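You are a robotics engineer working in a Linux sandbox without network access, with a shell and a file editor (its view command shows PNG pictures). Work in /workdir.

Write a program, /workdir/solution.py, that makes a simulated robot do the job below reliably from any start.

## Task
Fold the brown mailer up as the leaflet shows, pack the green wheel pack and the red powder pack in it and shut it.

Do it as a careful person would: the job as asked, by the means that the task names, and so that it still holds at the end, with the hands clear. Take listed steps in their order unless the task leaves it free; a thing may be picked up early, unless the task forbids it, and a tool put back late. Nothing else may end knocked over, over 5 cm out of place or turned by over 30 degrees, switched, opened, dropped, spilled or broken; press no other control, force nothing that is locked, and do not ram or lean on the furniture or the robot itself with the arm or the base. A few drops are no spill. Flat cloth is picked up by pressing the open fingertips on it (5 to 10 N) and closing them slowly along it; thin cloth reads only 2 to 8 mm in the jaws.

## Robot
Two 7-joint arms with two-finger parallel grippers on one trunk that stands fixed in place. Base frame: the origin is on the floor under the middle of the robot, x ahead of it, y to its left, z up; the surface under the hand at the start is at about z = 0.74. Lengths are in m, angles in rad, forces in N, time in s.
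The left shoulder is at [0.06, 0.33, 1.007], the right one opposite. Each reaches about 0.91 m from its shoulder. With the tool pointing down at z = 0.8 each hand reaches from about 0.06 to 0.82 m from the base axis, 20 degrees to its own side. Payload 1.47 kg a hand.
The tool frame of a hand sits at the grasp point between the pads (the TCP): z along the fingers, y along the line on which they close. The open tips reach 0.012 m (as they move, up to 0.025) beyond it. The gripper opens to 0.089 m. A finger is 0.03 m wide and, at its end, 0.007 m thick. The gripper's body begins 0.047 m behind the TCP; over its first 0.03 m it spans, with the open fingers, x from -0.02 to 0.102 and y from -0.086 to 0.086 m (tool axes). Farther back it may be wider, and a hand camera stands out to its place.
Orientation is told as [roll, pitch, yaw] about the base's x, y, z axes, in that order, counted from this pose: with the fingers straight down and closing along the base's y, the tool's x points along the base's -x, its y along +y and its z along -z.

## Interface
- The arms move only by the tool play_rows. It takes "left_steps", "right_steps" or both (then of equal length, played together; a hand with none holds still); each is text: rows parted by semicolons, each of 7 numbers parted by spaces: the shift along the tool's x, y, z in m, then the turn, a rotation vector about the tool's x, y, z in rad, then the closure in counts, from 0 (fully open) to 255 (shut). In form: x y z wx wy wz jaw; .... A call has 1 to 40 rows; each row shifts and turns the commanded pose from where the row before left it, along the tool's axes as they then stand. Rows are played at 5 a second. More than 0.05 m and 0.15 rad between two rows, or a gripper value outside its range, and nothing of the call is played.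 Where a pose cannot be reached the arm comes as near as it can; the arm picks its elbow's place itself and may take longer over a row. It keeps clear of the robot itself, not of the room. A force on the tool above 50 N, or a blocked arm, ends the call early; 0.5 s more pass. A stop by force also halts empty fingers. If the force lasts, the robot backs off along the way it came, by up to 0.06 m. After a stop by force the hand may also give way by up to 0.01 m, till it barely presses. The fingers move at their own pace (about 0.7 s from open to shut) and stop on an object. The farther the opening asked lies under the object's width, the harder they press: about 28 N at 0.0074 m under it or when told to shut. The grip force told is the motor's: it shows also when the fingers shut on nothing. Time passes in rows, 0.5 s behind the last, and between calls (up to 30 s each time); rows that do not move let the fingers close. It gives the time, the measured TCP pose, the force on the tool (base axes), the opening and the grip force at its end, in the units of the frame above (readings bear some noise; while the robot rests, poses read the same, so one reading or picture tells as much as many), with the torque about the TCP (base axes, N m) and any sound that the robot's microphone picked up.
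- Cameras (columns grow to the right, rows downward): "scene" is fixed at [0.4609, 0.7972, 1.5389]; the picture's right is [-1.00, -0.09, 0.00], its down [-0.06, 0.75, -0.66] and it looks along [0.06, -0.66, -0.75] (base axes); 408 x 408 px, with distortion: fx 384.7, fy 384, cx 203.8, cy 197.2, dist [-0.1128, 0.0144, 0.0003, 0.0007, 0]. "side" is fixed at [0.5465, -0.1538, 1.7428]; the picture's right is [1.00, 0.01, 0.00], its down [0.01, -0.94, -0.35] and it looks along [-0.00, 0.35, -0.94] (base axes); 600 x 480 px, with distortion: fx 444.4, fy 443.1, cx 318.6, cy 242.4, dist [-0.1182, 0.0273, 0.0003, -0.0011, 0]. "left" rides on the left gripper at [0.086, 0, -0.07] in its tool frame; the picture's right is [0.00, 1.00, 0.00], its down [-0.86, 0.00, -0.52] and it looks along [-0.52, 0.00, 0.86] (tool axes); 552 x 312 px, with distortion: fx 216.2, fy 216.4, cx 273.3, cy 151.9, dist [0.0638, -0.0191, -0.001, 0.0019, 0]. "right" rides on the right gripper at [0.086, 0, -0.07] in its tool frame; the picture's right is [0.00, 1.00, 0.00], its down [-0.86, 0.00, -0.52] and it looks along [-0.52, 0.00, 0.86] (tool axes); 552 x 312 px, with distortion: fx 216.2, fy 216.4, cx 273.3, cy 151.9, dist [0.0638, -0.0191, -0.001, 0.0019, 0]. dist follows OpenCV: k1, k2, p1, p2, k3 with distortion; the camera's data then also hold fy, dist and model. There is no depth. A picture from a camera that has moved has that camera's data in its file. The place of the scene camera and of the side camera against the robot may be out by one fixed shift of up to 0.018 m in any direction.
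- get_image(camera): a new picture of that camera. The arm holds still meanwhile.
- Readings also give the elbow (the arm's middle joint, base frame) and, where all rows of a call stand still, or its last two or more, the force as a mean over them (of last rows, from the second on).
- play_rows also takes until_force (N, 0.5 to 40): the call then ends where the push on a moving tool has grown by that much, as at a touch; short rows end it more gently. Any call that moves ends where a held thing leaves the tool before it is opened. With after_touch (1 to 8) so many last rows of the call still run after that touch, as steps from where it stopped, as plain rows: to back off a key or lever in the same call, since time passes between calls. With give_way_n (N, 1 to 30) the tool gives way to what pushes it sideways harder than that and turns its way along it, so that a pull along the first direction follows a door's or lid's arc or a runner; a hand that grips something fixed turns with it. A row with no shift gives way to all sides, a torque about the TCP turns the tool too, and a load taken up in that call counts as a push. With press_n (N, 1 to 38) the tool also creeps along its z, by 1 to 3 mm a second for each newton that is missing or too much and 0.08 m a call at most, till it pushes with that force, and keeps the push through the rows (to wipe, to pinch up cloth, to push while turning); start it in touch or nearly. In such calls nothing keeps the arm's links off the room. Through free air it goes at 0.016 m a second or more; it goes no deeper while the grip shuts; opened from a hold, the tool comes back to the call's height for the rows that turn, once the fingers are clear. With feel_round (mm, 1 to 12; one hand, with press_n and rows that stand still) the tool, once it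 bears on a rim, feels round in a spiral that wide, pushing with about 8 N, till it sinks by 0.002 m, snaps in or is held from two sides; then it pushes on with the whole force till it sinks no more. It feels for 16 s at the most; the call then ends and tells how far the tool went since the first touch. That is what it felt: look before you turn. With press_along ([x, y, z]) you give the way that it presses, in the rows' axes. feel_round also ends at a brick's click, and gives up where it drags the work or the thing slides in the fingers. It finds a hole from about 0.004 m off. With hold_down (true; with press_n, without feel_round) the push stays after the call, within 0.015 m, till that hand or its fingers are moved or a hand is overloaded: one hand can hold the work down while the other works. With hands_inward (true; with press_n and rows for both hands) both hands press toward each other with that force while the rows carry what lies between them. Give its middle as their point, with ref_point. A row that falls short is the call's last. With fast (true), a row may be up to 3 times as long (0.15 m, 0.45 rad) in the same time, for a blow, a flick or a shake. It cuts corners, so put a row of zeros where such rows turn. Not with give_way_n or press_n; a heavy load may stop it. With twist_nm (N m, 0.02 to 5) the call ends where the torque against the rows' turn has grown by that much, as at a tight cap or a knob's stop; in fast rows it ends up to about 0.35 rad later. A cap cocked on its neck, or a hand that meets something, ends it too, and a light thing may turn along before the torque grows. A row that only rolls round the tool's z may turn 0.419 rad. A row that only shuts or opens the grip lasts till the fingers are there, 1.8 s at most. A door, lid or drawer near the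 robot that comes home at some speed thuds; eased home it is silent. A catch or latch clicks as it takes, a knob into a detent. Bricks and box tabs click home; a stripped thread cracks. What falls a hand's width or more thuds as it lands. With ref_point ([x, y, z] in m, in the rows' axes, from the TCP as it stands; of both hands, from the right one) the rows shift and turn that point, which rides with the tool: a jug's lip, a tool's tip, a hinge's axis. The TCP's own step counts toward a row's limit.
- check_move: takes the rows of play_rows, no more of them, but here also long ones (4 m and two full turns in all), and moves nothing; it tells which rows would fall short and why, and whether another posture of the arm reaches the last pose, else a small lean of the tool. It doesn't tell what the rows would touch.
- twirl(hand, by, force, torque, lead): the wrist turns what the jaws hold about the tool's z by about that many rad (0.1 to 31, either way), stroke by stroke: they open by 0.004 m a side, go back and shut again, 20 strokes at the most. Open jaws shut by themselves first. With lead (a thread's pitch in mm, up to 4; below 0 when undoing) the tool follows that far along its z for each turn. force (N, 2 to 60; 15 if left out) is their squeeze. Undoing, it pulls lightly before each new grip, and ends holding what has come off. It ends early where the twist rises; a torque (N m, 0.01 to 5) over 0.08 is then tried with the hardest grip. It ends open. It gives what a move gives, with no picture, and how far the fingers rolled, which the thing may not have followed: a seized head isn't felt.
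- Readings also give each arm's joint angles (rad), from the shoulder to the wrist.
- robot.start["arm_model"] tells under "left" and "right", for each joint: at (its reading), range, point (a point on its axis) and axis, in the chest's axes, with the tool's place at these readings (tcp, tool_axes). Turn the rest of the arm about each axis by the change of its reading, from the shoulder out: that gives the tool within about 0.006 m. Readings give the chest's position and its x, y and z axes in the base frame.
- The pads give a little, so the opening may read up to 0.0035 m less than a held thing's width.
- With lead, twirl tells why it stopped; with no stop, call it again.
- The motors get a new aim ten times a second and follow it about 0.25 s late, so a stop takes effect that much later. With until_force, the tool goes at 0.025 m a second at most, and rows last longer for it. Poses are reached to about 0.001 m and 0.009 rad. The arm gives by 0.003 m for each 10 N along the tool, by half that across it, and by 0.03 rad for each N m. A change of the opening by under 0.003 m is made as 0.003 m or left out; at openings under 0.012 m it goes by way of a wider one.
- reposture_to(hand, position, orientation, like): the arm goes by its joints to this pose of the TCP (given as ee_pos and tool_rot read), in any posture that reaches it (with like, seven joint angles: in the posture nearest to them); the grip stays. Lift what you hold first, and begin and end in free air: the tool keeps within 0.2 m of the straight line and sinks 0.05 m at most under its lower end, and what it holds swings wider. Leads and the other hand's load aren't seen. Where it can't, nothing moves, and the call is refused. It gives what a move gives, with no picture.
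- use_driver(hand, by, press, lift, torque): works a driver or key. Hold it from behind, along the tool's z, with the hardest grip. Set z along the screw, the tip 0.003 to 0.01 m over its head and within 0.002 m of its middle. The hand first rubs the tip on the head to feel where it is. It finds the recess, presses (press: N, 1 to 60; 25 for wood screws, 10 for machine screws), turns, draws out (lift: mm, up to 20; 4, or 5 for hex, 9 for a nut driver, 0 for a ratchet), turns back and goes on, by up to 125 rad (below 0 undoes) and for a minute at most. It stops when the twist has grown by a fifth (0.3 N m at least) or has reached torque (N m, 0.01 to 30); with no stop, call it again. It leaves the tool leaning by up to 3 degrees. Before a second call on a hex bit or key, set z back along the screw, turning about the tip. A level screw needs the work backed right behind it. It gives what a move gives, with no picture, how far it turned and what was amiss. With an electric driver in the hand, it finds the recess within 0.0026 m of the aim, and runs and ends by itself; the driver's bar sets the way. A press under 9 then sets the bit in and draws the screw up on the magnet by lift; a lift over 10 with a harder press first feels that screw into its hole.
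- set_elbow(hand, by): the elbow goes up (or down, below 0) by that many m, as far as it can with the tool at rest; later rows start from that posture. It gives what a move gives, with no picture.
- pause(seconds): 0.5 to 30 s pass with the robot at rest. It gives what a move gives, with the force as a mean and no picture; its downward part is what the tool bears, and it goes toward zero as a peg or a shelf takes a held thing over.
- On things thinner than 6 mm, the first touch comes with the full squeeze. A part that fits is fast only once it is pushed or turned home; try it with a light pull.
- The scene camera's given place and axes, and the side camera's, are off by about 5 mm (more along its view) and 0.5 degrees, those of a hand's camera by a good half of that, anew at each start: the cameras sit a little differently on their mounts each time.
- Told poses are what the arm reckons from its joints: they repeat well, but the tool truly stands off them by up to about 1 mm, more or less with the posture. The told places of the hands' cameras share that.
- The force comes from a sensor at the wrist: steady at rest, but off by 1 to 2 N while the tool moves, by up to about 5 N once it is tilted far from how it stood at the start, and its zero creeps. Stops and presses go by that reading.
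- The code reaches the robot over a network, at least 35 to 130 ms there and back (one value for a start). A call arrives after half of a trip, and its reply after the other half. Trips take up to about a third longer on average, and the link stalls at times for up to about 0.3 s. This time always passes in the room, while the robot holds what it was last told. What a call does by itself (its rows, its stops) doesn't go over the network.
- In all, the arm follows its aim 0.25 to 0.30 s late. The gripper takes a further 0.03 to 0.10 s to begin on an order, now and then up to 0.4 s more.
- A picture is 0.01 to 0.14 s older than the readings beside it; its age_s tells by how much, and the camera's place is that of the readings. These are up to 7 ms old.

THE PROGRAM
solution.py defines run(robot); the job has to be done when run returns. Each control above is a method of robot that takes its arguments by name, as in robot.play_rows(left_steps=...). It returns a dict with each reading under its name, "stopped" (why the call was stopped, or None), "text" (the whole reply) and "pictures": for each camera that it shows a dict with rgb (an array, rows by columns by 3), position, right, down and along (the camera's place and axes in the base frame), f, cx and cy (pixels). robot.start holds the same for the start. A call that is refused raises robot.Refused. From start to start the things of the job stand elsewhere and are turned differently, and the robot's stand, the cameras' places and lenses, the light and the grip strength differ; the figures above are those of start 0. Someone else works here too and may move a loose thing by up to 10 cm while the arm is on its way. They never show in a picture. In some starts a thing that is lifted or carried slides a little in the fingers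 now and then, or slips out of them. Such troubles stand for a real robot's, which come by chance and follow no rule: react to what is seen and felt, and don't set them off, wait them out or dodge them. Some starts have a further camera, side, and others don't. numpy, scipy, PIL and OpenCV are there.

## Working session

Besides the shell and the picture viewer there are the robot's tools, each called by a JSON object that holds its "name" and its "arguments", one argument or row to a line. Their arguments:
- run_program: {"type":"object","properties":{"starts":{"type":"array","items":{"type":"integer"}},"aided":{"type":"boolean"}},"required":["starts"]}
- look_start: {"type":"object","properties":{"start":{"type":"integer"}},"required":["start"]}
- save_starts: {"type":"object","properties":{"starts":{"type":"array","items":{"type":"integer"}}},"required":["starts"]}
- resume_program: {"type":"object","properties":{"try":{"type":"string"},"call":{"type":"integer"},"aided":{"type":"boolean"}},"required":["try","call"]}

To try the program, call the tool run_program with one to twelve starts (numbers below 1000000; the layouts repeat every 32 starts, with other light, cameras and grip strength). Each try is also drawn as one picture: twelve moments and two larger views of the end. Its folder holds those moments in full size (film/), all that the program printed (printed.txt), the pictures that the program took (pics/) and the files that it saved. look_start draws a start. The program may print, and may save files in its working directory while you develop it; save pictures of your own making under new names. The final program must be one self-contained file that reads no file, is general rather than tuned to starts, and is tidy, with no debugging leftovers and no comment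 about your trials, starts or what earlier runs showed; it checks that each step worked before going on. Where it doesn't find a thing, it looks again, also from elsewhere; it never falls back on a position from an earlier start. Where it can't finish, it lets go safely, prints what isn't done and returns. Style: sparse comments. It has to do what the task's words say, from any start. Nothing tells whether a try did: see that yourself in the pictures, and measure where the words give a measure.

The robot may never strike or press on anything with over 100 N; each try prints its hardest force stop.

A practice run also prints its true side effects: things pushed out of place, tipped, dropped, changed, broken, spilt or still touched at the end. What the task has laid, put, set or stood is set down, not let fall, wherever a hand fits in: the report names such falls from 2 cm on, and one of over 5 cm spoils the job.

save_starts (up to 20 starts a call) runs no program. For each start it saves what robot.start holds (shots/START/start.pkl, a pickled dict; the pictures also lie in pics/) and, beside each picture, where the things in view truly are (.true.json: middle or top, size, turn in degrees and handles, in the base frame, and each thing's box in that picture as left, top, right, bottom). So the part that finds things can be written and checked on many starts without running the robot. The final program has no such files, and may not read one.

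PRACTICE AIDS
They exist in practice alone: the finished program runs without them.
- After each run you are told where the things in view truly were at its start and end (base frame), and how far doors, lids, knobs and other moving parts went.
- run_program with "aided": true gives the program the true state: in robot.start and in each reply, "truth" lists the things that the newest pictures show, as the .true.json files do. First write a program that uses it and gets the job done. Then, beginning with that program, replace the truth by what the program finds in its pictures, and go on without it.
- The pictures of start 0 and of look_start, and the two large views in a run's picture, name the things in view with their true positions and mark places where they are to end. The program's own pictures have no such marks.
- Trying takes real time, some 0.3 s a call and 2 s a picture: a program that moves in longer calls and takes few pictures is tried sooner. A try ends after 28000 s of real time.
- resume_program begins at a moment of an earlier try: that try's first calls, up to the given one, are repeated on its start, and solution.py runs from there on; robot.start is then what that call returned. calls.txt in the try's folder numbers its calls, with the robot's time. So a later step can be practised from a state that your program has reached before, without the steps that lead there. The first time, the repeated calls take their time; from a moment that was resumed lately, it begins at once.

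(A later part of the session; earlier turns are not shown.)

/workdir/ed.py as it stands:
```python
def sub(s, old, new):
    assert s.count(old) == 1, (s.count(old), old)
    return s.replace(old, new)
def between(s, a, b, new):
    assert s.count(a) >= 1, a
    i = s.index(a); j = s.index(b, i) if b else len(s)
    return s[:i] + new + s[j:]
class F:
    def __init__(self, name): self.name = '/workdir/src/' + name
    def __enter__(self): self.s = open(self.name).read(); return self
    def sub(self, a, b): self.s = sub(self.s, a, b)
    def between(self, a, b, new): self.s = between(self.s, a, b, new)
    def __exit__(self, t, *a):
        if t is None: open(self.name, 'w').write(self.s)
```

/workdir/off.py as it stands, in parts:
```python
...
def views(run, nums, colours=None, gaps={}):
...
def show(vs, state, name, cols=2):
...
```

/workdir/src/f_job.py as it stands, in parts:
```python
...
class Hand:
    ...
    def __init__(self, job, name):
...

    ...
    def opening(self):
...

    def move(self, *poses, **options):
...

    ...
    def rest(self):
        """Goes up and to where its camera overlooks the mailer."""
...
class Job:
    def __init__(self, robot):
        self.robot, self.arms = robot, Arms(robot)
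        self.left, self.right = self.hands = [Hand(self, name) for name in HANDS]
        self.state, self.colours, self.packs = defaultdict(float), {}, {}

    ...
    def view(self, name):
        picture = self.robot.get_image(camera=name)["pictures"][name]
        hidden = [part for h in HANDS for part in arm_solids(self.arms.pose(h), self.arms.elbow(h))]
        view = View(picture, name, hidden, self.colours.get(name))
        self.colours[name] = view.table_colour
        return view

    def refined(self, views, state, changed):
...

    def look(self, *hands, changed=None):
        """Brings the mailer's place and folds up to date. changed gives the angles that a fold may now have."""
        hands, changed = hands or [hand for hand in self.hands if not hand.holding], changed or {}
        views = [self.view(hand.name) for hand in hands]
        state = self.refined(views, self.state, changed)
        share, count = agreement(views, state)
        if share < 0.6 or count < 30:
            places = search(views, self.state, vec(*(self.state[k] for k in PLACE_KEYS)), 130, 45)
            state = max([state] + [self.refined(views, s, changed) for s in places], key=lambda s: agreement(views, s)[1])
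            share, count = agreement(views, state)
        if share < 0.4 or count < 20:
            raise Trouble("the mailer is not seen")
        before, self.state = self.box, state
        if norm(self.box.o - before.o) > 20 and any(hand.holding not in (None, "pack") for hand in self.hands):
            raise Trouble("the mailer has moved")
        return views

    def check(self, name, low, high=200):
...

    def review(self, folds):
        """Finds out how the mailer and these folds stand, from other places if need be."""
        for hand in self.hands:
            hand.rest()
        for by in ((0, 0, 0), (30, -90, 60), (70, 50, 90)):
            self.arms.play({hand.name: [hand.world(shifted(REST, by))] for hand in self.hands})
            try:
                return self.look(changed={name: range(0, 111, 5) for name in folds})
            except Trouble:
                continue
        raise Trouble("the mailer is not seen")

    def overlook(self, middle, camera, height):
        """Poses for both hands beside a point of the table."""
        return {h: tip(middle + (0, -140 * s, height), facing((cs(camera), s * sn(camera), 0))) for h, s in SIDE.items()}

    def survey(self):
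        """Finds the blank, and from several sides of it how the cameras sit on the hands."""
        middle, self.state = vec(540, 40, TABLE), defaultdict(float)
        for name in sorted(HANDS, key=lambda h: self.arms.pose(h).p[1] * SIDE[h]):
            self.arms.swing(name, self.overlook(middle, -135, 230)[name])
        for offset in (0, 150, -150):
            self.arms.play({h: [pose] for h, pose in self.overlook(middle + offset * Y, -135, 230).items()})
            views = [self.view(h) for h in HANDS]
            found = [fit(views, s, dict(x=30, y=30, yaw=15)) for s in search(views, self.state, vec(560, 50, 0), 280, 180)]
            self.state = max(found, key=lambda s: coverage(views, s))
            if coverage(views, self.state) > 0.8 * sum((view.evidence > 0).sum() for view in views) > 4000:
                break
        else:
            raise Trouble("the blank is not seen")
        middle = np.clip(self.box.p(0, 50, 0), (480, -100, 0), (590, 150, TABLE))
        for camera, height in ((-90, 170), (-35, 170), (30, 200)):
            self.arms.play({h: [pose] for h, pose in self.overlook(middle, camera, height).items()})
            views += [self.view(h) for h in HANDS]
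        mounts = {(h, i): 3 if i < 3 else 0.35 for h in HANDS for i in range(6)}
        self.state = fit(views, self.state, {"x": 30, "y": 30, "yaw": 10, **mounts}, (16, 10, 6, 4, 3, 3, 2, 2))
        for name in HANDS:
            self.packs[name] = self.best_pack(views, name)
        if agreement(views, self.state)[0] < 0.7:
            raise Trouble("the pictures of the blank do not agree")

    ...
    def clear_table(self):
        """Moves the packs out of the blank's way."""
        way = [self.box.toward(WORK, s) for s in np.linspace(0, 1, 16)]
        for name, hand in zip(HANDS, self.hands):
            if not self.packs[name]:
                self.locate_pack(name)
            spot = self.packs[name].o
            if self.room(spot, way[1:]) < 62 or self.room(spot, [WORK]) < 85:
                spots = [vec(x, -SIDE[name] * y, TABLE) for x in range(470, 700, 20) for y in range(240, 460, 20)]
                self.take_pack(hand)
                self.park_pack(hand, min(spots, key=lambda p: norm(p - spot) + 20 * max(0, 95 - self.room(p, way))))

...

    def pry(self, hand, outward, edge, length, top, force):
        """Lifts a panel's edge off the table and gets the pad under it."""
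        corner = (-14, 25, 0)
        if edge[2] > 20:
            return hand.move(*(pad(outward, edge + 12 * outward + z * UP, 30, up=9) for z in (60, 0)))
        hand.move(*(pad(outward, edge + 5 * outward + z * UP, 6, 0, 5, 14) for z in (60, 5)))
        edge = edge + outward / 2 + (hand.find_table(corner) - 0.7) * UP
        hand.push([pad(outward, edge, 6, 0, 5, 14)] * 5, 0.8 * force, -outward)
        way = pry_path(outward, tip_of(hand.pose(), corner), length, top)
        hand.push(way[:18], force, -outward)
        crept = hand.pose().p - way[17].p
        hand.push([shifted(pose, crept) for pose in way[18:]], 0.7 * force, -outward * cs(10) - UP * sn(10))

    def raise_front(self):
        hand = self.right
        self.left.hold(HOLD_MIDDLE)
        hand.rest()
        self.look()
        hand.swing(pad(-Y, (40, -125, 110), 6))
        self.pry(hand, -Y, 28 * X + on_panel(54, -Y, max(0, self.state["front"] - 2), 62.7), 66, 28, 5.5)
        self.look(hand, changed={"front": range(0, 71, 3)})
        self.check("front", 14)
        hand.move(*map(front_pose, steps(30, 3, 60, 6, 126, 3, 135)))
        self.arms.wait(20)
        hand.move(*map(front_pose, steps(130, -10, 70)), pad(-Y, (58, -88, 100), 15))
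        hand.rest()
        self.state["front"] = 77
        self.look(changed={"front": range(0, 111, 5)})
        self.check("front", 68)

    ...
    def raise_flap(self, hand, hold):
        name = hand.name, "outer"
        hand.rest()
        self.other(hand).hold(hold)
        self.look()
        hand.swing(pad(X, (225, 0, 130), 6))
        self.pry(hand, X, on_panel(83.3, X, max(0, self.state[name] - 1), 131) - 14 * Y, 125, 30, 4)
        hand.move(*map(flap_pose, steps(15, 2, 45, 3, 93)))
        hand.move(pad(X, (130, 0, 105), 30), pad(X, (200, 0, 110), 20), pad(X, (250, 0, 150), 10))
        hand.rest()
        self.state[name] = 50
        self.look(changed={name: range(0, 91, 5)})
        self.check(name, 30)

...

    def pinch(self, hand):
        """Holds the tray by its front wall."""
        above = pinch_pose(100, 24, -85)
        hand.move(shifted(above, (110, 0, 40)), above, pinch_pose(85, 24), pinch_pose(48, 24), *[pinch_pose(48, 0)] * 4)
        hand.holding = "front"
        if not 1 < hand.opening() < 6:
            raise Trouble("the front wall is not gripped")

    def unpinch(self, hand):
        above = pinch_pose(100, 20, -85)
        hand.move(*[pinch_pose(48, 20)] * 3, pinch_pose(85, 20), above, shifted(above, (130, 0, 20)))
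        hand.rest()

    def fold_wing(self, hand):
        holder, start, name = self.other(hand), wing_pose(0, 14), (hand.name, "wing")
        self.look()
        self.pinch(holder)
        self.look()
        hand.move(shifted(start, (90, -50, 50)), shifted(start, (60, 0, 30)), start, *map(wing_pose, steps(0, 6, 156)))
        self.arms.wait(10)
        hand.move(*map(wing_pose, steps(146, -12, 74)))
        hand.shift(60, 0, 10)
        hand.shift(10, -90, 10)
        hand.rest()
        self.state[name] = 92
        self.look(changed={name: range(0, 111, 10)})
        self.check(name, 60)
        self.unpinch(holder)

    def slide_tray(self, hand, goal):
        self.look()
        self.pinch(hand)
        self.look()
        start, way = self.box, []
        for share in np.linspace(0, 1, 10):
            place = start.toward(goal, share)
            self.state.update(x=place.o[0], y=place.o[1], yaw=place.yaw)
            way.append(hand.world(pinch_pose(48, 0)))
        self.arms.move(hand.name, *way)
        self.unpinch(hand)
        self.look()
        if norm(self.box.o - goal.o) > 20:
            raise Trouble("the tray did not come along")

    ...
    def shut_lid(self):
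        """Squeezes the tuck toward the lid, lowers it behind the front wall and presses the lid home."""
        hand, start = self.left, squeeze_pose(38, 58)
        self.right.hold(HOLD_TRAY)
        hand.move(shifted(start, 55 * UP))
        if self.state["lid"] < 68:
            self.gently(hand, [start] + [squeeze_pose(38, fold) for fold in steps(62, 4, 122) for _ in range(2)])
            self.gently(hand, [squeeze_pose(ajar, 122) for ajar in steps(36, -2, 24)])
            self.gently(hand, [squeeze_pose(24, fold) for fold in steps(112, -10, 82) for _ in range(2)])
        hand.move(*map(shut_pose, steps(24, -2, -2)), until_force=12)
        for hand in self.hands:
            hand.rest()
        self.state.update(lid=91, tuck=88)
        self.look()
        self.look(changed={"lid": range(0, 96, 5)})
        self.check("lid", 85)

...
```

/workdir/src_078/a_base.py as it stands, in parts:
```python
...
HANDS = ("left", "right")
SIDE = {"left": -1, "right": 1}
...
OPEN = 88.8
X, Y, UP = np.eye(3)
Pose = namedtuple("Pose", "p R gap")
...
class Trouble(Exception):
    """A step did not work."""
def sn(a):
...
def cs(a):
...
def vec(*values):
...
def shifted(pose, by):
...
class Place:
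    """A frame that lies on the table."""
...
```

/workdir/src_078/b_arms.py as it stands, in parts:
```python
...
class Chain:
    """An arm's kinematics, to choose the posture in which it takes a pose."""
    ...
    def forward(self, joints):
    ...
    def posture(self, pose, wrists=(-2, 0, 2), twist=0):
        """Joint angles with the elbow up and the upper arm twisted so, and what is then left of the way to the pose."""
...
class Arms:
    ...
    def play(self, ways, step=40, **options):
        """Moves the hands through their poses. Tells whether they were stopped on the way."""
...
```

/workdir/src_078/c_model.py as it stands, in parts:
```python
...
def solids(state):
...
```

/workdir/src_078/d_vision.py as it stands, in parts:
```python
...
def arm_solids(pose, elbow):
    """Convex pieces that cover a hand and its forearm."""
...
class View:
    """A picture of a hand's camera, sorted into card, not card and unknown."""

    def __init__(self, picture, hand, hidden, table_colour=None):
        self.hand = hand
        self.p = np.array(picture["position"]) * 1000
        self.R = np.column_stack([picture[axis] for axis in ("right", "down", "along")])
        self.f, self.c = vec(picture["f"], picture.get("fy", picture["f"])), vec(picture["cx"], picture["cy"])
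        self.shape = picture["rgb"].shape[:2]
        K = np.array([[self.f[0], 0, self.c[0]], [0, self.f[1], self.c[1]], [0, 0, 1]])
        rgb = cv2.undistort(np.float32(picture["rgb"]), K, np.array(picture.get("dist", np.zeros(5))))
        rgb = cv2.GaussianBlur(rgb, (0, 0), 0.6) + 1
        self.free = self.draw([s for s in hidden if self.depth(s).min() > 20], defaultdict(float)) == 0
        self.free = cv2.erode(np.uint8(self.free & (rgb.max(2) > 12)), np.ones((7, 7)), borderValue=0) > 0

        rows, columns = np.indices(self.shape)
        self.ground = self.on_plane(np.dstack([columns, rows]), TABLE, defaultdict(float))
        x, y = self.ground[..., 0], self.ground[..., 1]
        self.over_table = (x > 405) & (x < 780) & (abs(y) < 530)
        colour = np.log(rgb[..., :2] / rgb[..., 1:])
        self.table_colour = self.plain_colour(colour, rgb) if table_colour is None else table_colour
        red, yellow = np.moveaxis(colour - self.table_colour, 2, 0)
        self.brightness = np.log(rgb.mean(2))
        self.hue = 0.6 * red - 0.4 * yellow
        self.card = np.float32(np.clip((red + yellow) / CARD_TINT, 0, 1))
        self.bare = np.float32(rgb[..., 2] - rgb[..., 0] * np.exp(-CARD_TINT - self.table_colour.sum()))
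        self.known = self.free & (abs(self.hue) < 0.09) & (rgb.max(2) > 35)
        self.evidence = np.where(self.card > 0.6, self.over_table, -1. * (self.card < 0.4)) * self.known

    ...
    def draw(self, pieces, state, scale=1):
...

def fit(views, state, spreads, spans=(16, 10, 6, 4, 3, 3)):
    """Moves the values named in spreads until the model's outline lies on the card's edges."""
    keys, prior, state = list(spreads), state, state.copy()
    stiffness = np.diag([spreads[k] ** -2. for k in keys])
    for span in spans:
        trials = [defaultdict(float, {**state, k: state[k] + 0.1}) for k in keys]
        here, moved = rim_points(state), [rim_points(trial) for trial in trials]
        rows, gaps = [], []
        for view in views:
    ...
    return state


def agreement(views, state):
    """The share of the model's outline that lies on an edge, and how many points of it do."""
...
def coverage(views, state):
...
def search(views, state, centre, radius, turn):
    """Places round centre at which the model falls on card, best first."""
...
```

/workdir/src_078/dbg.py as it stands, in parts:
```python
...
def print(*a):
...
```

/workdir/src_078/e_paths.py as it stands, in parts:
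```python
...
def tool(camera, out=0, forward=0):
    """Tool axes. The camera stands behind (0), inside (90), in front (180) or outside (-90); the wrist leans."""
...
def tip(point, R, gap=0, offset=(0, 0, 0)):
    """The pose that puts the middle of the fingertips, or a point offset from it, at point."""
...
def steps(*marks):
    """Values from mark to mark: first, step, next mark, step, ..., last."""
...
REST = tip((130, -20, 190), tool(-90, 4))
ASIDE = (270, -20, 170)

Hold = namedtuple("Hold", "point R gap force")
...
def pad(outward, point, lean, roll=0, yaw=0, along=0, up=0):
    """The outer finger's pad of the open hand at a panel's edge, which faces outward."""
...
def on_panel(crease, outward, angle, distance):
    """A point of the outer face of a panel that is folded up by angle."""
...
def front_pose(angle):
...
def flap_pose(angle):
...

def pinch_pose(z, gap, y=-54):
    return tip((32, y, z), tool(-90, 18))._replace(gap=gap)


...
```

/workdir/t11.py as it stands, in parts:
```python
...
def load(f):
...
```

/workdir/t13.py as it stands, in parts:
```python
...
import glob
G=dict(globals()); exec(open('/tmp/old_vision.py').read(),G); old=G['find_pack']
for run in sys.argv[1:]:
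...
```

View /tmp/m.png

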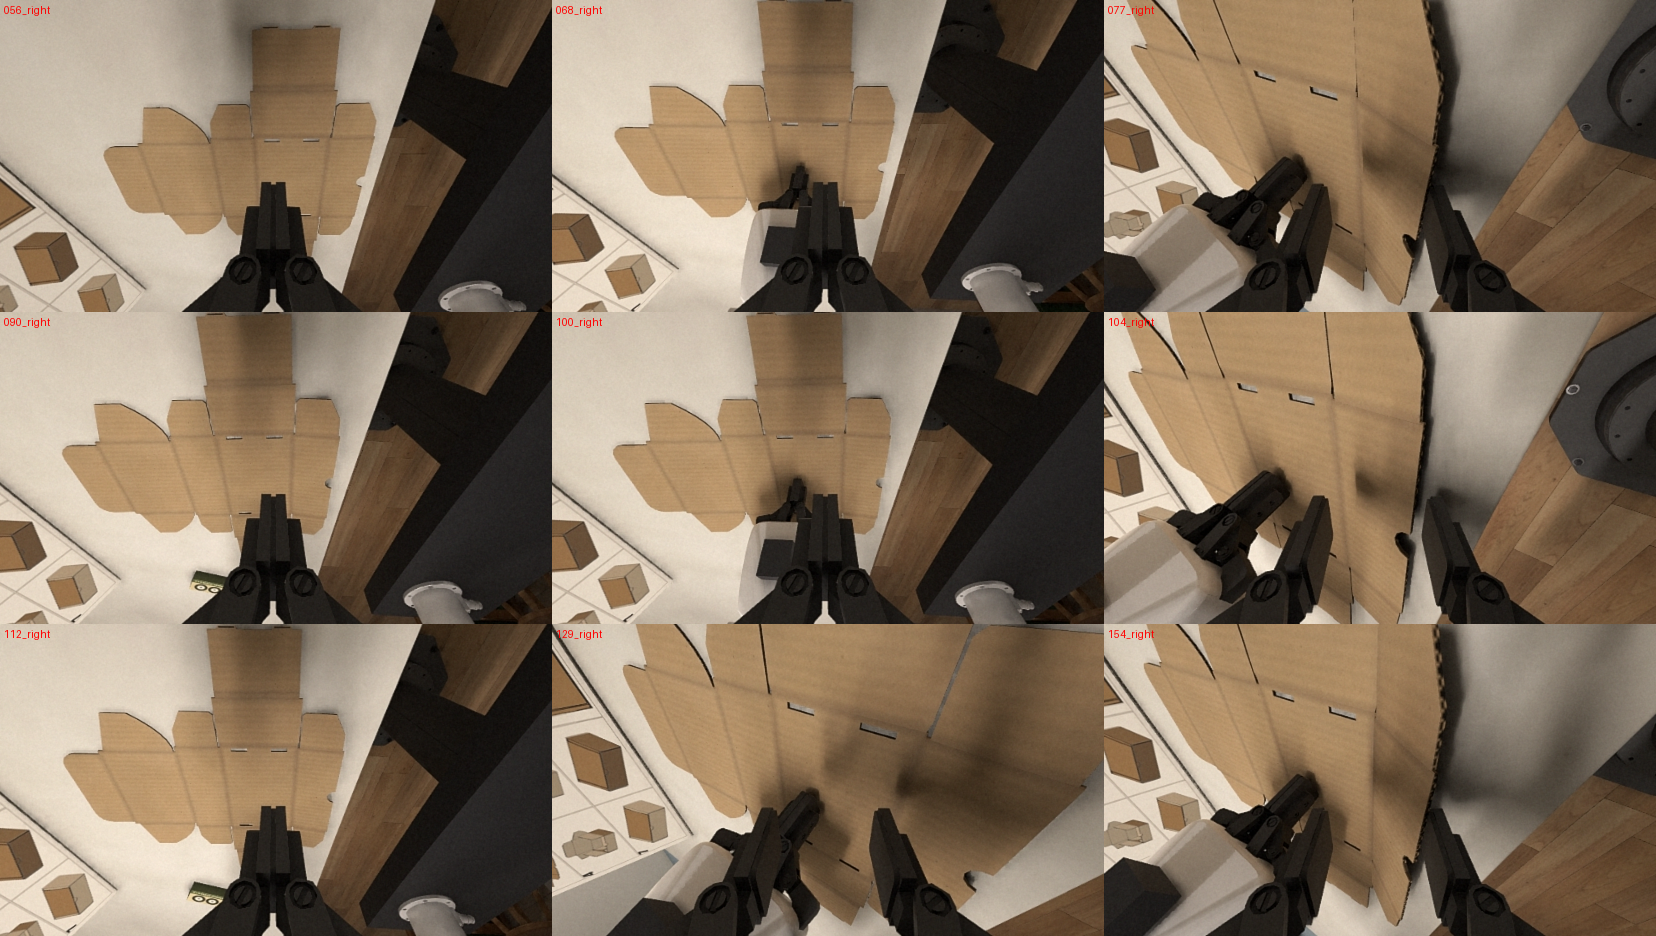

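```bash
cd /workdir; for s in 0 8 14; do awk '/^== 1 /,/^== 2 /' runs/078_start$s/log.txt | grep -v swing | sed -n 5,17p | cut -c1-170; echo; done; awk '/^== 16 /,/^== END/' runs/078_start8/log.txt | cut -c1-230 | sed 's/ lfe.*//'
```

```text
   . c49 t100 n7 l[ 4. 16.  8.] F[ 4.4 -8.1 22.4] r[140.7  30.6 189.8] F[0.  0.1 0.1] E-300 J61/113 | e(-0.1 -1.9 0.4) 
   . c50 t102 n4 l[ 4.  16.   8.1] F[ 2.5 -4.7 22. ] r[140.7  30.7 189.7] F[0.1 0.2 0.2] E-300 J61/113 | e(-0.1 -1.9 0.4) 
   . c51 t103 n4 l[ 4.  15.9  8.1] F[ 1.  -3.2 22.4] r[140.8  30.7 189.7] F[ 0.2 -0.   0.1] E-300 J61/113 | e(-0.1 -1.9 0.4) 
   . c52 t105 n4 l[ 4.  15.9  8.1] F[ 1.2 -3.2 22.2] r[140.7  30.7 189.7] F[0.  0.1 0.1] E-300 J61/113 | e(-0.1 -1.9 0.4) 
   . c53 t107 n2 l[ 4.  16.   8.1] F[ 1.1 -3.  22.4] r[129.5 -20.1 190.3] F[0.  0.  0.1] E-318 J58/113 | e(-0.1 -2.0 0.4) 
 L3 c54 t107 r ag0.93/196 at(480 1 -90) e(-0.1 -0.9 0.3) | 
   . c56 t110 n2 l[ 4.1 14.9  8.1] F[ 1.1 -3.4 22.6] r[ 44.5 -98.    7.3] F[0.2 0.1 0.4] w50.2 E-261 J23/151 | e(-0.1 -0.8 0.3) 
   . c57 t111 n1 STOP l[ 4.1 14.9  8.1] F[ 1.3 -3.  22.4] r[ 44.1 -97.7   3.6] F[0.2 0.2 0.4] w50.2 E-259 J22/152 | e(-0.1 -0.8 0.3) 
   . c58 t113 n5 l[ 4.1 14.9  8.1] F[ 1.  -2.8 22.1] r[ 44.2 -91.2   3. ] F[ 0.8 -4.3  2.6] w50.8 E-258 J24/150 | e(-0.1 -0.8 0.3) 
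   . c59 t117 n18 l[ 3.7 17.   8.1] F[-0.6  0.4 21.9] r[ 41.8 -87.2  22.4] F[ 1.7 -4.3 -1.6] w50.8 E-250 J-16/131 | e(-0.7 -3.7 -1.1) F12
   . c60 t120 n9 l[ 3.5 18.1  8. ] F[-0.4  0.2 23.2] r[ 42.5 -81.9  36.6] F[ 1.  -3.7 -2.5] w50.8 E-194 J-10/103 | e(-1.4 -4.9 -1.9) F24
 L4 c61 t120 r ag0.90/99 at(485 -1 -87) e(0.6 -0.2 0.8) | F24/24
   . c62 t126 n25 l[ 4.3 14.6  8.1] F[-1.9  2.5 21.4] r[57.1  6.6 56.4] F[ 1.1 -1.2  2.2] w50.2 E-151 J4/96 | e(-0.5 -1.8 -0.4) F132

   . c36 t71 n7 l[ 4.4 17.   6.8] F[ 4.5 -6.7 21.4] r[139.5  24.9 190.4] F[0.1 0.5 0.1] E-301 J61/112 | e(0.2 -1.5 0.1) 
   . c37 t73 n4 l[ 4.3 17.   6.8] F[ 3.4 -5.4 21.4] r[139.5  24.9 190.4] F[0.1 0.3 0.2] E-301 J61/112 | e(0.2 -1.5 0.1) 
   . c38 t74 n4 l[ 4.3 17.   6.8] F[ 2.1 -3.6 22.2] r[139.5  25.  190.4] F[0.1 0.1 0.3] E-301 J61/112 | e(0.2 -1.5 0.1) 
   . c39 t76 n4 l[ 4.3 17.   6.8] F[ 0.7 -1.9 22.5] r[139.6  25.  190.4] F[0.1 0.4 0.2] E-301 J61/112 | e(0.2 -1.5 0.1) 
   . c40 t77 n2 l[ 4.3 17.   6.8] F[ 1.  -1.9 22. ] r[129.8 -21.1 190.4] F[ 0.1  0.7 -0.2] E-316 J58/111 | e(0.2 -1.5 0.1) 
 L3 c41 t77 r ag0.76/156 at(484 -1 -89) e(0.4 -0.2 0.0) | 
   . c43 t80 n2 l[ 4.5 15.7  6.8] F[ 0.9 -2.3 23.3] r[ 44.4 -98.1   8.2] F[0.1 0.3 0.5] w49.9 E-262 J24/150 | e(0.3 -0.2 -0.0) 
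   . c44 t82 n1 STOP l[ 4.5 15.7  6.8] F[ 0.5 -2.  22.6] r[ 44.4 -98.4   0.2] F[-0.1  0.5  0.5] w50.5 E-257 J22/150 | e(0.3 -0.2 -0.0) 
   . c45 t84 n5 l[ 4.5 15.7  6.8] F[ 0.5 -1.6 22.2] r[ 44.  -92.4  -0.6] F[-0.1 -4.5  3.1] w51.2 E-258 J22/150 | e(0.3 -0.2 -0.0) 
   . c46 t88 n18 l[ 3.8 17.1  7.1] F[-0.2  1.  20.9] r[ 40.3 -85.8  19.4] F[ 1.6 -3.4 -3. ] w50.8 E-252 J-17/129 | e(-0.3 -2.3 -1.2) F15
   . c47 t90 n9 l[ 3.8 17.6  7.2] F[-0.9  1.7 21.5] r[ 41.4 -79.1  34.5] F[ 1.2 -3.2 -2. ] w50.8 E-194 J-11/99 | e(-0.9 -3.3 -1.8) F28
 L4 c48 t90 r ag0.72/84 at(489 -3 -87) e(1.1 1.6 0.5) | F27/28
   . c49 t96 n25 l[ 5.1 13.2  7.2] F[-1.3  1.7 21.8] r[57.5  5.5 54. ] F[-1.5 -2.4  2.5] w50.8 E-148 J4/92 | e(0.7 1.0 -0.1) F134

   . c36 t72 n7 l[ 4.  16.4  7.3] F[ 4.5 -7.1 22.3] r[140.1  31.  190.1] F[ 0.   0.  -0.1] E-299 J61/112 | e(0.0 -1.5 0.2) 
   . c37 t74 n4 l[ 4.  16.4  7.4] F[ 2.2 -3.9 20.6] r[140.2  31.1 190. ] F[-0.1  0.1  0. ] E-299 J61/112 | e(0.0 -1.5 0.2) 
   . c38 t75 n4 l[ 4.  16.4  7.4] F[ 1.  -3.1 21.2] r[140.2  31.1 190. ] F[-0.1  0.2 -0.2] E-299 J61/112 | e(0.0 -1.5 0.2) 
   . c39 t77 n4 l[ 4.  16.4  7.4] F[ 0.2 -1.3 21.8] r[140.2  31.2 190. ] F[ 0.   0.  -0.1] E-299 J61/112 | e(0.0 -1.6 0.3) 
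   . c40 t78 n2 l[ 4.  16.4  7.4] F[ 0.4 -1.3 21.7] r[130.3 -20.9 190.2] F[-0.   0.2  0.1] E-320 J58/113 | e(0.0 -1.6 0.3) 
 L3 c41 t78 r ag0.79/167 at(481 1 -90) e(-0.6 -0.6 0.2) | 
   . c43 t81 n2 l[ 3.5 15.5  7.4] F[ 0.1 -1.4 22.2] r[ 44.4 -98.1   8.1] F[-0.2  0.2 -0.2] w50.2 E-258 J24/151 | e(-0.6 -0.6 0.2) 
   . c44 t83 n1 STOP l[ 3.5 15.5  7.4] F[ 0.2 -1.3 21.6] r[ 44.  -98.5   0.6] F[0.1 0.1 0.1] w50.2 E-256 J22/152 | e(-0.6 -0.7 0.2) 
   . c45 t84 n5 l[ 3.5 15.5  7.4] F[-0.  -1.  21.5] r[ 44.5 -92.   -0.3] F[ 0.6 -4.2  3.2] w50.9 E-255 J22/150 | e(-0.6 -0.7 0.2) 
   . c46 t89 n18 l[ 3.2 16.9  7.3] F[-0.7  0.5 21.6] r[ 41.1 -86.   20.5] F[ 1.1 -4.2 -2. ] w50.9 E-247 J-17/132 | e(-1.3 -2.3 -1.0) F15
   . c47 t91 n9 l[ 3.  17.5  7.3] F[-0.5  0.6 22.3] r[ 42.  -80.2  34.6] F[ 2.1 -3.1 -1.9] w50.9 E-190 J-10/108 | e(-1.7 -3.5 -1.6) F27
 L4 c48 t91 r ag0.75/89 at(485 -0 -89) e(-0.6 0.7 0.3) | F26/27
   . c49 t97 n25 l[ 3.4 13.9  7.3] F[-1.3  1.8 21.1] r[56.8  5.3 55.3] F[-1.6 -1.2  1.9] w50.2 E-149 J4/101 | e(-1.0 0.1 -0.3) F134

== 16 fold the tuck c295 t719 g[-31.7   0.3  13. ] y95 r[35.3  1.9 12. ] y88
   . c296 t720 swing r[ 92.3  -0.8 149.5] F[0.6 0.3 0.3] E-292 J51/90
   . c297 t721 n2 l[130.  -20.6 189.7] F[ 0.2 -0.5 -0.3] r[94.2 -0.7 73.8] F[ 0.4 -0.   0.5] E-284 J41/84 | e(1.3 -0.2 0.0) F90 B89 lw92 lt86 rfe90 rbe90 rw92 ro90 rt82 ri97
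   . c298 t724 n1 STOP l[130.  -20.6 189.7] F[ 0.2 -0.6 -0.1] r[93.2 -0.5 60.9] F[ 1.1 -0.4  0.7] E-282 J40/84 | e(1.3 -0.2 0.0) F90 B89 lw92 lt86 rfe90 rbe90 rw92 ro90 rt82 ri97
   . c299 t726 n7 l[130. -21. 190.] F[ 0.2 -0.6  0. ] r[91.6  2.7 60. ] F[ 3.2 -6.4 21.7] E-282 J39/81 | e(2.0 -2.1 -0.4) F90 B89 lw92 lt86 rfe90 rbe90 rw92 ro90 rt82 ri97
   . c300 t728 n4 l[130. -21. 190.] F[ 0.2 -0.6 -0.1] r[91.6  2.8 60. ] F[ 2.  -3.1 21.3] E-282 J39/81 | e(2.0 -2.3 -0.6) F90 B89 lw92 lt86 rfe90 rbe90 rw92 ro90 rt82 ri97
   . c301 t729 n4 l[130.  -20.9 190. ] F[ 0.4 -0.6  0. ] r[92.2  2.8 60.1] F[ 1.5 -1.9 22. ] E-283 J38/81 | e(2.0 -2.3 -0.6) F90 B89 lw92 lt86 rfe90 rbe90 rw92 ro90 rt82 ri97
   . c302 t730 n4 l[130. -21. 190.] F[ 0.1 -0.7  0. ] r[92.2  2.8 60.1] F[ 1.6 -1.8 22. ] E-283 J38/81 | e(2.0 -2.3 -0.6) F90 B89 lw92 lt86 rfe90 rbe90 rw92 ro90 rt82 ri97
 L41 c303 t730 l ag0.82/91 at(572 0 -89) e(0.9 -0.5 -0.1) | F90/90 B87/89 lt80/86 rfe85/90 rbe85/90
   . c304 t736 n3 l[  7.2  92.9 218.8] F[ 0.3 -1.4 -0.4] r[93.5  0.5 60. ] F[ 1.4 -1.4 21.6] E-283 J38/81 | e(0.9 -0.5 -0.1) F90 B89 lw92 lt86 rfe90 rbe90 rw92 ro90 rt82 ri97
   . c305 t747 n24 l[  7.5 -87.4  76.9] F[ 0.2 -1.3  0.3] r[93.5  0.7 60. ] F[ 1.4 -1.  21.8] E-283 J38/81 | e(1.0 -0.6 -0.2) F90 B91 L84 T3
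   . c306 t750 n2 l[   7.4 -110.1   20.3] F[ 0.4 -4.1  0.6] r[93.6  0.7 59.9] F[ 1.4 -0.8 21.3] E-283 J38/81 | e(1.2 -0.5 -0.1) F91 B91 L87 T42
   . c307 t758 n36 l[  7.2 -38.1  74. ] F[-0.3 -2.8  0.1] r[93.8  0.9 59.8] F[ 1.4 -0.3 21.1] E-283 J38/81 | e(1.1 -1.6 0.5) F91 B87 L41 T124
   . c309 t774 n4 l[   6.9 -119.2  163.7] F[ 0.1 -0.7 -0.7] r[94.2  1.  59.6] F[ 1.2  0.3 21. ] E-283 J38/81 | e(1.1 -2.3 0.6) F91 B89 L42 T73 lw92 lt86 rfe90 rbe90 rw92 ro90 rt82 ri97
   . c310 t777 n2 l[129.6 -18.9 190.4] F[ 0.  -0.6  0.2] r[94.2  1.  59.5] F[ 1.3  0.3 20.9] E-283 J38/81 | e(1.1 -2.3 0.6) F91 B90 L42 T73 lw92 lt86 rfe90 rbe90 rw92 ro90 rt82 ri97
 L42 c311 t777 l ag0.92/108 at(573 1 -90) e(0.7 -0.8 0.1) | F91/91 B90/90 L41/42 T74/73 lt80/86 rfe85/90 rbe85/90
== 17 shut the lid c311 t777 g[-31.1   0.1  13. ] y95 r[36.9  2.7 12. ] y88
   . c312 t779 n1 l[ -9.9 -29.9 173. ] F[ 0.4 -1.1  0. ] w62.0 r[94.6  0.4 59.5] F[ 1.   0.4 20.9] E-283 J38/81 | e(0.7 -0.8 0.1) F91 B90 L42 T73 lw92 lt86 rfe90 rbe90 rw92 ro90 rt82 ri97
   . c313 t788 n33 l[ -9.5 -19.6 106.6] F[ 0.3 -2.7  0.1] w35.3 r[95.6  0.6 58.4] F[ 2.  -0.  21.4] E-283 J38/81 | e(0.9 -0.9 0.4) F91 B89 L54 T115 lw92 lt86 li93 rfe90 rbe90 rw92 ro90 rt82 ri97
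   . c314 t790 n7 l[ -9.3 -28.1  87.6] F[-0.8 -3.   0. ] w35.3 r[95.6  0.7 58.4] F[ 2.1 -0.4 22.1] E-283 J38/81 | e(0.9 -0.9 0.4) F91 B88 L68 T114
   . c315 t792 n8 l[ -9.4 -36.9  90.4] F[ 0.3 -0.7 -0.9] w53.6 r[95.5  0.7 58.4] F[ 2.7 -0.4 21.8] E-283 J38/81 | e(1.2 -0.9 0.3) F90 B89 L68 T103
   . c316 t796 n14 l[ -9.4 -49.3  71.1] F[-0.2 -0.7  1.9] w67.6 r[95.5  0.7 58.4] F[ 2.7 -0.2 21.8] E-283 J38/81 | e(1.2 -0.9 0.3) F90 B90 L90 T89
   . c317 t798 n2 l[130.  -20.1 190.1] F[-0.1 -0.6 -0.2] r[95.5  0.7 58.4] F[ 2.8 -0.2 21.4] E-283 J38/81 | e(1.2 -0.9 0.3) F90 B90 L91 T89 lw92 lt86 rfe90 rbe90 rw92 ro90 rt82 ri97
   . c318 t800 n2 l[130.  -20.  190.1] F[ 0.1 -0.5  0.2] r[130.9 -23.3 173.5] F[0.4 0.2 0.6] E-287 J61/108 | e(1.1 -0.9 0.3) B90 L90
 L43 c320 t800 lr ag0.97/183 at(574 2 -90) e(0.5 -0.4 0.1) | F91 B91/90 L90/90
== END c320 t800 done | e(0.5 -0.4 0.1) B90 L90
```

```bash
cd /workdir; cat >> off.py <<'E'
def nums(run): return sorted(int(f.split('/')[-1][:3]) for f in glob.glob(f'/workdir/runs/{run}/pics/*.png') if '000_' not in f)
def calibrate(run):
    n = nums(run)[:8]; colours = {}; vs = [v for i in range(0, 8, 2) for v in views(run, n[i:i+2], colours)]
    found = [fit(vs[:2], s, dict(x=30, y=30, yaw=15)) for s in search(vs[:2], defaultdict(float), vec(560, 50, 0), 280, 180)]
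    st = max(found, key=lambda s: agreement(vs[:2], s)[1])
    mounts = {(h, i): 3 if i < 3 else 0.35 for h in HANDS for i in range(6)}
    return fit(vs, st, {"x": 30, "y": 30, "yaw": 10, **mounts}, (16, 10, 6, 4, 3, 3, 2, 2)), colours
TRAY = {'front': 90, 'back': 90, **{(h, k): 90 for h in HANDS for k in ('front ear', 'back ear', 'outer', 'wing')}, **{(h, 'top'): 80 for h in HANDS}, **{(h, 'inner'): 100 for h in HANDS}}
class J: refined = Job.refined
def txt(vs, s, *keys): return '(%.0f %.0f %.0f) ' % (s['x'], s['y'], s['yaw']) + ' '.join('%s %.0f' % (k, s[k]) for k in keys) + ' ag %.2f/%d' % agreement(vs, s) + ' cov %d' % coverage(vs, s)
E
cat > t32.py <<'E'
exec(open('/workdir/off.py').read())
run = '079_start54'
st, col = calibrate(run); st.update(TRAY, x=573, y=0, yaw=-91, lid=91, tuck=88)
vs = views(run, nums(run)[-2:], col)
s1 = J().refined(vs, st, {}); print(txt(vs, s1, 'lid', 'tuck', 'back'))
s2 = J().refined(vs, s1, {'lid': range(0, 96, 5)}); print(txt(vs, s2, 'lid', 'tuck', 'back'))
print([int(coverage(vs, defaultdict(float, {**s1, 'lid': a}))) for a in range(30, 96, 10)])
a = st.copy(); a.update(lid=46, tuck=65); s3 = J().refined(vs, a, {'lid': range(0, 96, 5), 'tuck': range(0, 111, 5)}); print(txt(vs, s3, 'lid', 'tuck', 'back'))
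a.update(x=590, y=6, lid=52, tuck=56); s3 = J().refined(vs, a, {}); print(txt(vs, s3, 'lid', 'tuck', 'back'))
show(vs, s2, '/tmp/m.png')
E
python3 t32.py
```

```text
(588 5 -89) lid 91 tuck 88 back 91 ag 0.96/216 cov 12802
(588 5 -89) lid 86 tuck 88 back 91 ag 0.96/236 cov 12803
[12777, 12793, 12801, 12701, 12646, 12681, 12802]
(588 5 -89) lid 27 tuck 65 back 91 ag 0.96/267 cov 12792
(588 5 -89) lid 51 tuck 57 back 91 ag 0.97/264 cov 13229
```

View /tmp/m.png

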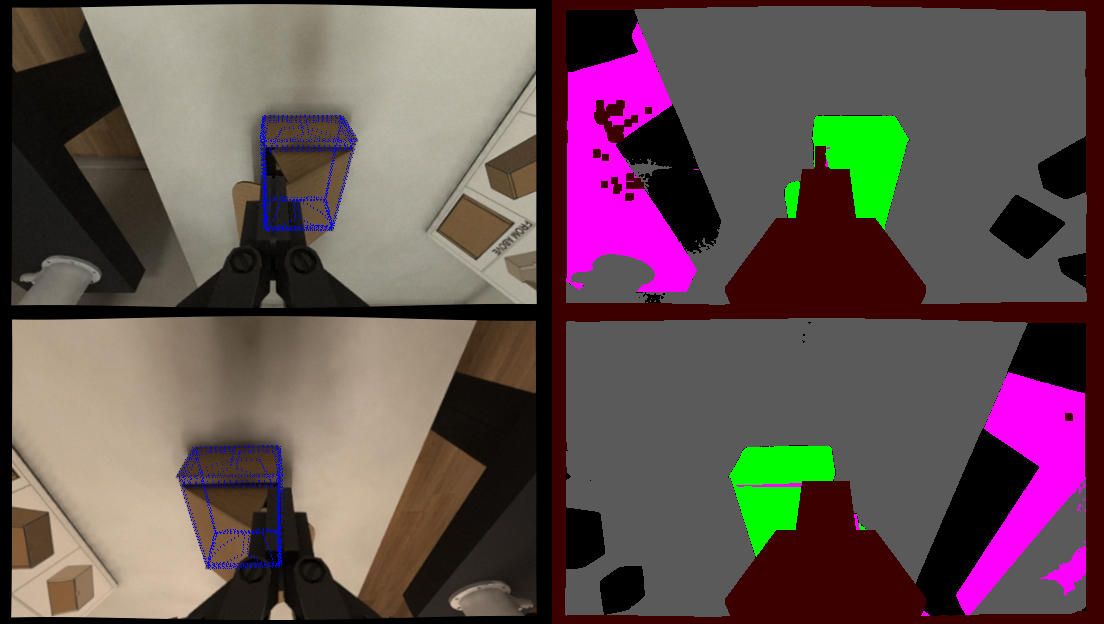

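```bash
cd /workdir; cat > t33.py <<'E'
exec(open('/workdir/off.py').read())
box = Place(572, 0, -90)
def world(name, pose):
    m = np.diag([SIDE[name], 1., 1.]); return Pose(box.o + box.R @ m @ pose.p, box.R @ m @ pose.R @ np.diag([1., SIDE[name], 1.]), pose.gap)
start = pickle.load(open('shots/0/start.pkl', 'rb')); ch = {h: Chain(start, h) for h in HANDS}
def synth(pose):
    P = {h: world(h, pose) for h in HANDS}; out = []; info = []
    el = {}
    for h in HANDS:
        j, e = ch[h].posture(P[h]); el[h] = ch[h].forward(j)[2][3]; info.append('%s e%.0f J%s' % (h[0], e, np.int32(np.degrees(j))))
    hidden = [s for h in HANDS for s in arm_solids(P[h], el[h])]
    for h in HANDS:
        R = P[h].R @ _c
        p = dict(position=(P[h].p + P[h].R @ (86, 0, -70)) / 1000, right=R[:, 0], down=R[:, 1], along=R[:, 2], f=216, cx=273, cy=152, rgb=np.full((312, 552, 3), 150, np.uint8))
        out.append(View(p, h, hidden, vec(0, 0)))
    return out, info
def S(**k): return defaultdict(float, {**TRAY, 'x': 572, 'y': 0, 'yaw': -90, **k})
ims = []
for name, pose in dict(rest=REST, open=REST._replace(gap=OPEN), a=shifted(REST, (30, -110, 0)), b=shifted(REST, (40, -120, -50)), c=tip((150, -20, 150), tool(-90, 20)), d=tip((110, -10, 150), tool(-90, 28)), e=tip((130, -100, 150), tool(-90, 25)), f=tip((150, 0, 130), tool(-90, 25), OPEN)).items():
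    vs, info = synth(pose)
    base = [v.draw(solids(S(lid=90, tuck=88)), S()) > 0 for v in vs]
    print(name, [sum((((v.draw(solids(S(lid=l, tuck=t)), S()) > 0) ^ b) & v.free & v.over_table).sum() for v, b in zip(vs, base)) for l, t in ((85, 88), (80, 92), (70, 100), (52, 56), (52, 88), (88, 70))], info[1])
    v = vs[1]; im = np.uint8(np.dstack([v.draw(solids(S(lid=52, tuck=56)), S()) * 200, base[1] * 200, v.over_table * 90])) * v.free[..., None]; ims.append(im)
Image.fromarray(np.vstack([np.hstack(ims[i:i+4]) for i in (0, 4)])[::2, ::2]).save('/tmp/m.png')
E
python3 t33.py | sed 's/np.int64//g'
```

```text
rest [(0), (0), (0), (1762), (814), (746)] r e0 J[ 20  11   0 105   4  61 108]
open [(5), (240), (936), (6875), (4079), (882)] r e0 J[ 20  11   0 105   4  61 108]
a [(1), (44), (354), (932), (932), (939)] r e0 J[ 22 -10   0 130   4  58 109]
b [(21), (87), (333), (1124), (1124), (535)] r e0 J[ 21  -8   0 137   4  49 108]
c [(0), (0), (14), (823), (592), (460)] r e0 J[ 12  10   0 116  25  52  87]
d [(12), (237), (405), (2545), (1484), (180)] r e0 J[ 13  13   0 113  35  51  81]
e [(133), (498), (1288), (2566), (2566), (1074)] r e0 J[ 15  -2   0 133  33  47  83]
f [(317), (1041), (2206), (2099), (2471), (109)] r e0 J[ 10  16   0 113  32  49  79]
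```

View /tmp/m.png

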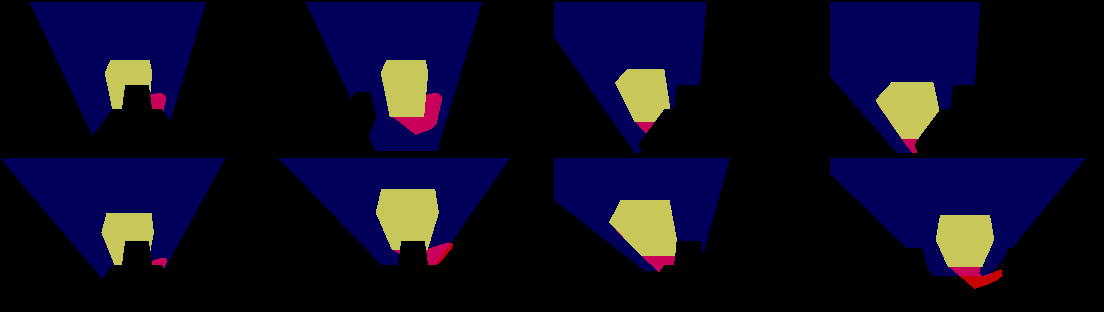

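```bash
cd /workdir; cp -r src src_079; python3 - <<'E'
from ed import F
with F('d_vision.py') as f:
    f.sub("def __init__(self, picture, hand, hidden, table_colour=None):", "def __init__(self, picture, hand, hidden, table_colour=None, edge=460):")
    f.sub("(x > 405) & (x < 780)", "(x > edge + 8) & (x < 780)")
    f.sub('''def fit(views''', '''def table_edge(views):
    """The x of the table's front edge."""
    xs, votes = [], []
    for view in views:
        x, y = view.ground[..., 0], view.ground[..., 1]
        plain = view.known & (view.card < 0.4)
        plain &= view.brightness > np.median(view.brightness[plain & view.over_table]) - 0.45
        chosen = view.free & (x > 200) & (x < 520) & (abs(y) < 420)
        xs.append(x[chosen])
        votes.append(np.where(plain[chosen], 1, -0.25))
    xs, votes = np.concatenate(xs), np.concatenate(votes)
    return max(range(220, 480, 2), key=lambda edge: votes[xs > edge].sum())


def fit(views''')
with F('e_paths.py') as f:
    f.sub("ASIDE = (270, -20, 170)\n", "SIGHT = tip((150, 0, 145), tool(-90, 25), OPEN)\nASIDE = (270, -20, 170)\n")
    f.sub('''def pinch_pose(z, gap, y=-54):
    return tip((32, y, z), tool(-90, 18))._replace(gap=gap)
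''', '''def pinch_pose(height, gap, wall, clear=0):
    """The fingers on either side of the front wall, which is folded by that angle."""
    return tip((32, -54 - height * cs(wall) - clear, height * sn(wall)), tool(-90, 18, 90 - wall))._replace(gap=gap)
''')
with F('f_job.py') as f:
    f.sub("self.state, self.colours, self.packs = defaultdict(float), {}, {}", "self.state, self.colours, self.packs, self.edge = defaultdict(float), {}, {}, 460")
    f.sub("View(picture, name, hidden, self.colours.get(name))", "View(picture, name, hidden, self.colours.get(name), self.edge)")
    f.between("    def look(self, *hands", "        state = self.refined(views, self.state, changed)\n", '''    def look(self, *hands, changed=None):
        hands = hands or [hand for hand in self.hands if not hand.holding]
        return self.match([self.view(hand.name) for hand in hands], changed or {})

    def match(self, views, changed):
        """Brings the mailer's place and folds up to date. changed gives the angles that a fold may now have."""
''')
    f.between("    def review(self, folds)", "    def overlook", '''    def review(self, folds):
        """Finds out how the mailer and these folds stand: from the side and from above, between open fingers."""
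        def go(pose):
            self.arms.play({hand.name: [hand.world(pose)] * 3 for hand in self.hands})

        for hand in self.hands:
            hand.rest()
        for by in ((0, 0, 0), (30, -90, 60), (70, 50, 90)):
            views = []
            for pose in (SIGHT, REST._replace(gap=OPEN)):
                go(shifted(pose, by))
                views += [self.view(name) for name in HANDS]
            go(REST)
            with suppress(Trouble):
                for _ in range(2):
                    self.match(views, {name: range(0, 111, 5) for name in folds})
                return
        raise Trouble("the mailer is not seen")

''')
    f.between("        for offset in (0, 150, -150):\n            self.arms.play({h: [pose] for h, pose in self.overlook(middle + offset", "        middle = np.clip(self.box.p(0, 50, 0)", '''        self.arms.play({h: [pose] * 4 for h, pose in self.overlook(middle, -135, 230).items()})
        self.edge = table_edge([self.view(h) for h in HANDS])
        for offset in (0, 150, -150):
            self.arms.play({h: [pose] for h, pose in self.overlook(middle + offset * Y, -135, 230).items()})
            views = [self.view(h) for h in HANDS]
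            found = [fit(views, s, dict(x=30, y=30, yaw=15)) for s in search(views, self.state, vec(560, 50, 0), 280, 180)]
            self.state = max(found, key=lambda s: coverage(views, s) + 20 * agreement(views, s)[1])
            if coverage(views, self.state) > 0.7 * sum((view.evidence > 0).sum() for view in views) > 4000:
                break
        else:
            raise Trouble("the blank is not seen")
''')
    f.sub("for x in range(470, 700, 20) for y", "for x in range(max(470, self.edge + 60), 700, 20) for y")
    f.sub('''    def pry(self, hand, outward, edge, length, top, force):
        """Lifts a panel's edge off the table and gets the pad under it."""
        corner = (-14, 25, 0)
        if edge[2] > 20:
            return hand.move(*(pad(outward, edge + 12 * outward + z * UP, 30, up=9) for z in (60, 0)))
''', '''    def get_under(self, hand, outward, edge):
        """Lowers the pad outside the edge of a panel that is already partly raised."""
        hand.move(*(pad(outward, edge + 12 * outward + z * UP, 30, up=9) for z in (60, 0)))

    def pry(self, hand, outward, edge, length, top, force):
        """Lifts a panel's edge off the table and gets the pad under it."""
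        corner = (-14, 25, 0)
''')
    f.sub('''        self.pry(hand, -Y, 28 * X + on_panel(54, -Y, max(0, self.state["front"] - 2), 62.7), 66, 28, 5.5)
        self.look(hand, changed={"front": range(0, 71, 3)})
        self.check("front", 14)
        hand.move(*map(front_pose, steps(30, 3, 60, 6, 126, 3, 135)))
''', '''        least = self.state["front"] - 12
        if least > 16:
            self.get_under(hand, -Y, 43 * X + on_panel(54, -Y, least, 62.7))
        else:
            self.pry(hand, -Y, 28 * X + on_panel(54, -Y, 0, 62.7), 66, 28, 5.5)
            self.look(hand, changed={"front": range(0, 71, 3)})
            self.check("front", 14)
        hand.move(*(front_pose(angle) for angle in steps(30, 3, 60, 6, 126, 3, 135) if angle > least))
''')
    f.sub('''        self.pry(hand, X, on_panel(83.3, X, max(0, self.state[name] - 1), 131) - 14 * Y, 125, 30, 4)
        hand.move(*map(flap_pose, steps(15, 2, 45, 3, 93)))
''', '''        least = self.state[name] - 8
        if least > 6:
            self.get_under(hand, X, on_panel(83.3, X, least, 131))
        else:
            self.pry(hand, X, on_panel(83.3, X, 0, 131) - 14 * Y, 125, 30, 4)
        hand.move(*(flap_pose(angle) for angle in steps(15, 2, 45, 3, 93) if angle > least))
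''')
    f.between("    def pinch(self, hand):", "    def fold_wing", '''    def pinch(self, hand):
        """Holds the mailer by its front wall. Tells the fold at which it holds that wall."""
        wall = 90 if self.state["right", "outer"] > 80 else self.state["front"]
        above = pinch_pose(100, 24, wall, 31)
        hand.move(shifted(above, (110, 0, 40)), above, pinch_pose(85, 24, wall), pinch_pose(48, 24, wall),
                  *[pinch_pose(48, 0, wall)] * 4)
        hand.holding = "front"
        if not 1 < hand.opening() < 6:
            raise Trouble("the front wall is not gripped")
        return wall

    def unpinch(self, hand, wall):
        above = pinch_pose(100, 20, wall, 31)
        hand.move(*[pinch_pose(48, 20, wall)] * 3, pinch_pose(85, 20, wall), above, shifted(above, (130, 0, 20)))
        hand.rest()

''')
    f.sub("        self.pinch(holder)\n", "        wall = self.pinch(holder)\n")
    f.sub("self.unpinch(holder)", "self.unpinch(holder, wall)")
    f.sub("        self.pinch(hand)\n", "        wall = self.pinch(hand)\n")
    f.sub("way.append(hand.world(pinch_pose(48, 0)))", "way.append(hand.world(pinch_pose(48, 0, wall)))")
    f.sub("self.unpinch(hand)\n", "self.unpinch(hand, wall)\n")
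    f.sub('''        for hand in self.hands:
            hand.rest()
        self.state.update(lid=91, tuck=88)
        self.look()
        self.look(changed={"lid": range(0, 96, 5)})
''', '''        self.state.update(lid=91, tuck=88)
        self.review(["lid", "tuck"])
''')
E
sed -n '/def slide_tray/,/def gently/p' src/f_job.py; grep -h "^== \(2\|3\|7\|9\|11\|14\|16\|17\) " -B3 runs/078_start*/log.txt | grep " L" | sed 's/.*at(/(/; s/).*//' | awk '{print $1,$2,$3}' | tr -d '(' | awk '$1<530{if($1>a)a=$1; if(b==""||$1<b)b=$1; if($2>c)c=$2; if($2<d)d=$2; if(e==""||$3>e)e=$3; if($3<g)g=$3} END{print b,a,d,c,g,e}'
```

```text
    def slide_tray(self, hand, goal):
        self.look()
        wall = self.pinch(hand)
        self.look()
        start, way = self.box, []
        for share in np.linspace(0, 1, 10):
            place = start.toward(goal, share)
            self.state.update(x=place.o[0], y=place.o[1], yaw=place.yaw)
            way.append(hand.world(pinch_pose(48, 0, wall)))
        self.arms.move(hand.name, *way)
        self.unpinch(hand, wall)
        self.look()
        if norm(self.box.o - goal.o) > 20:
            raise Trouble("the tray did not come along")

    def gently(self, hand, poses):
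. 492 -3 c372 -89 t857
```

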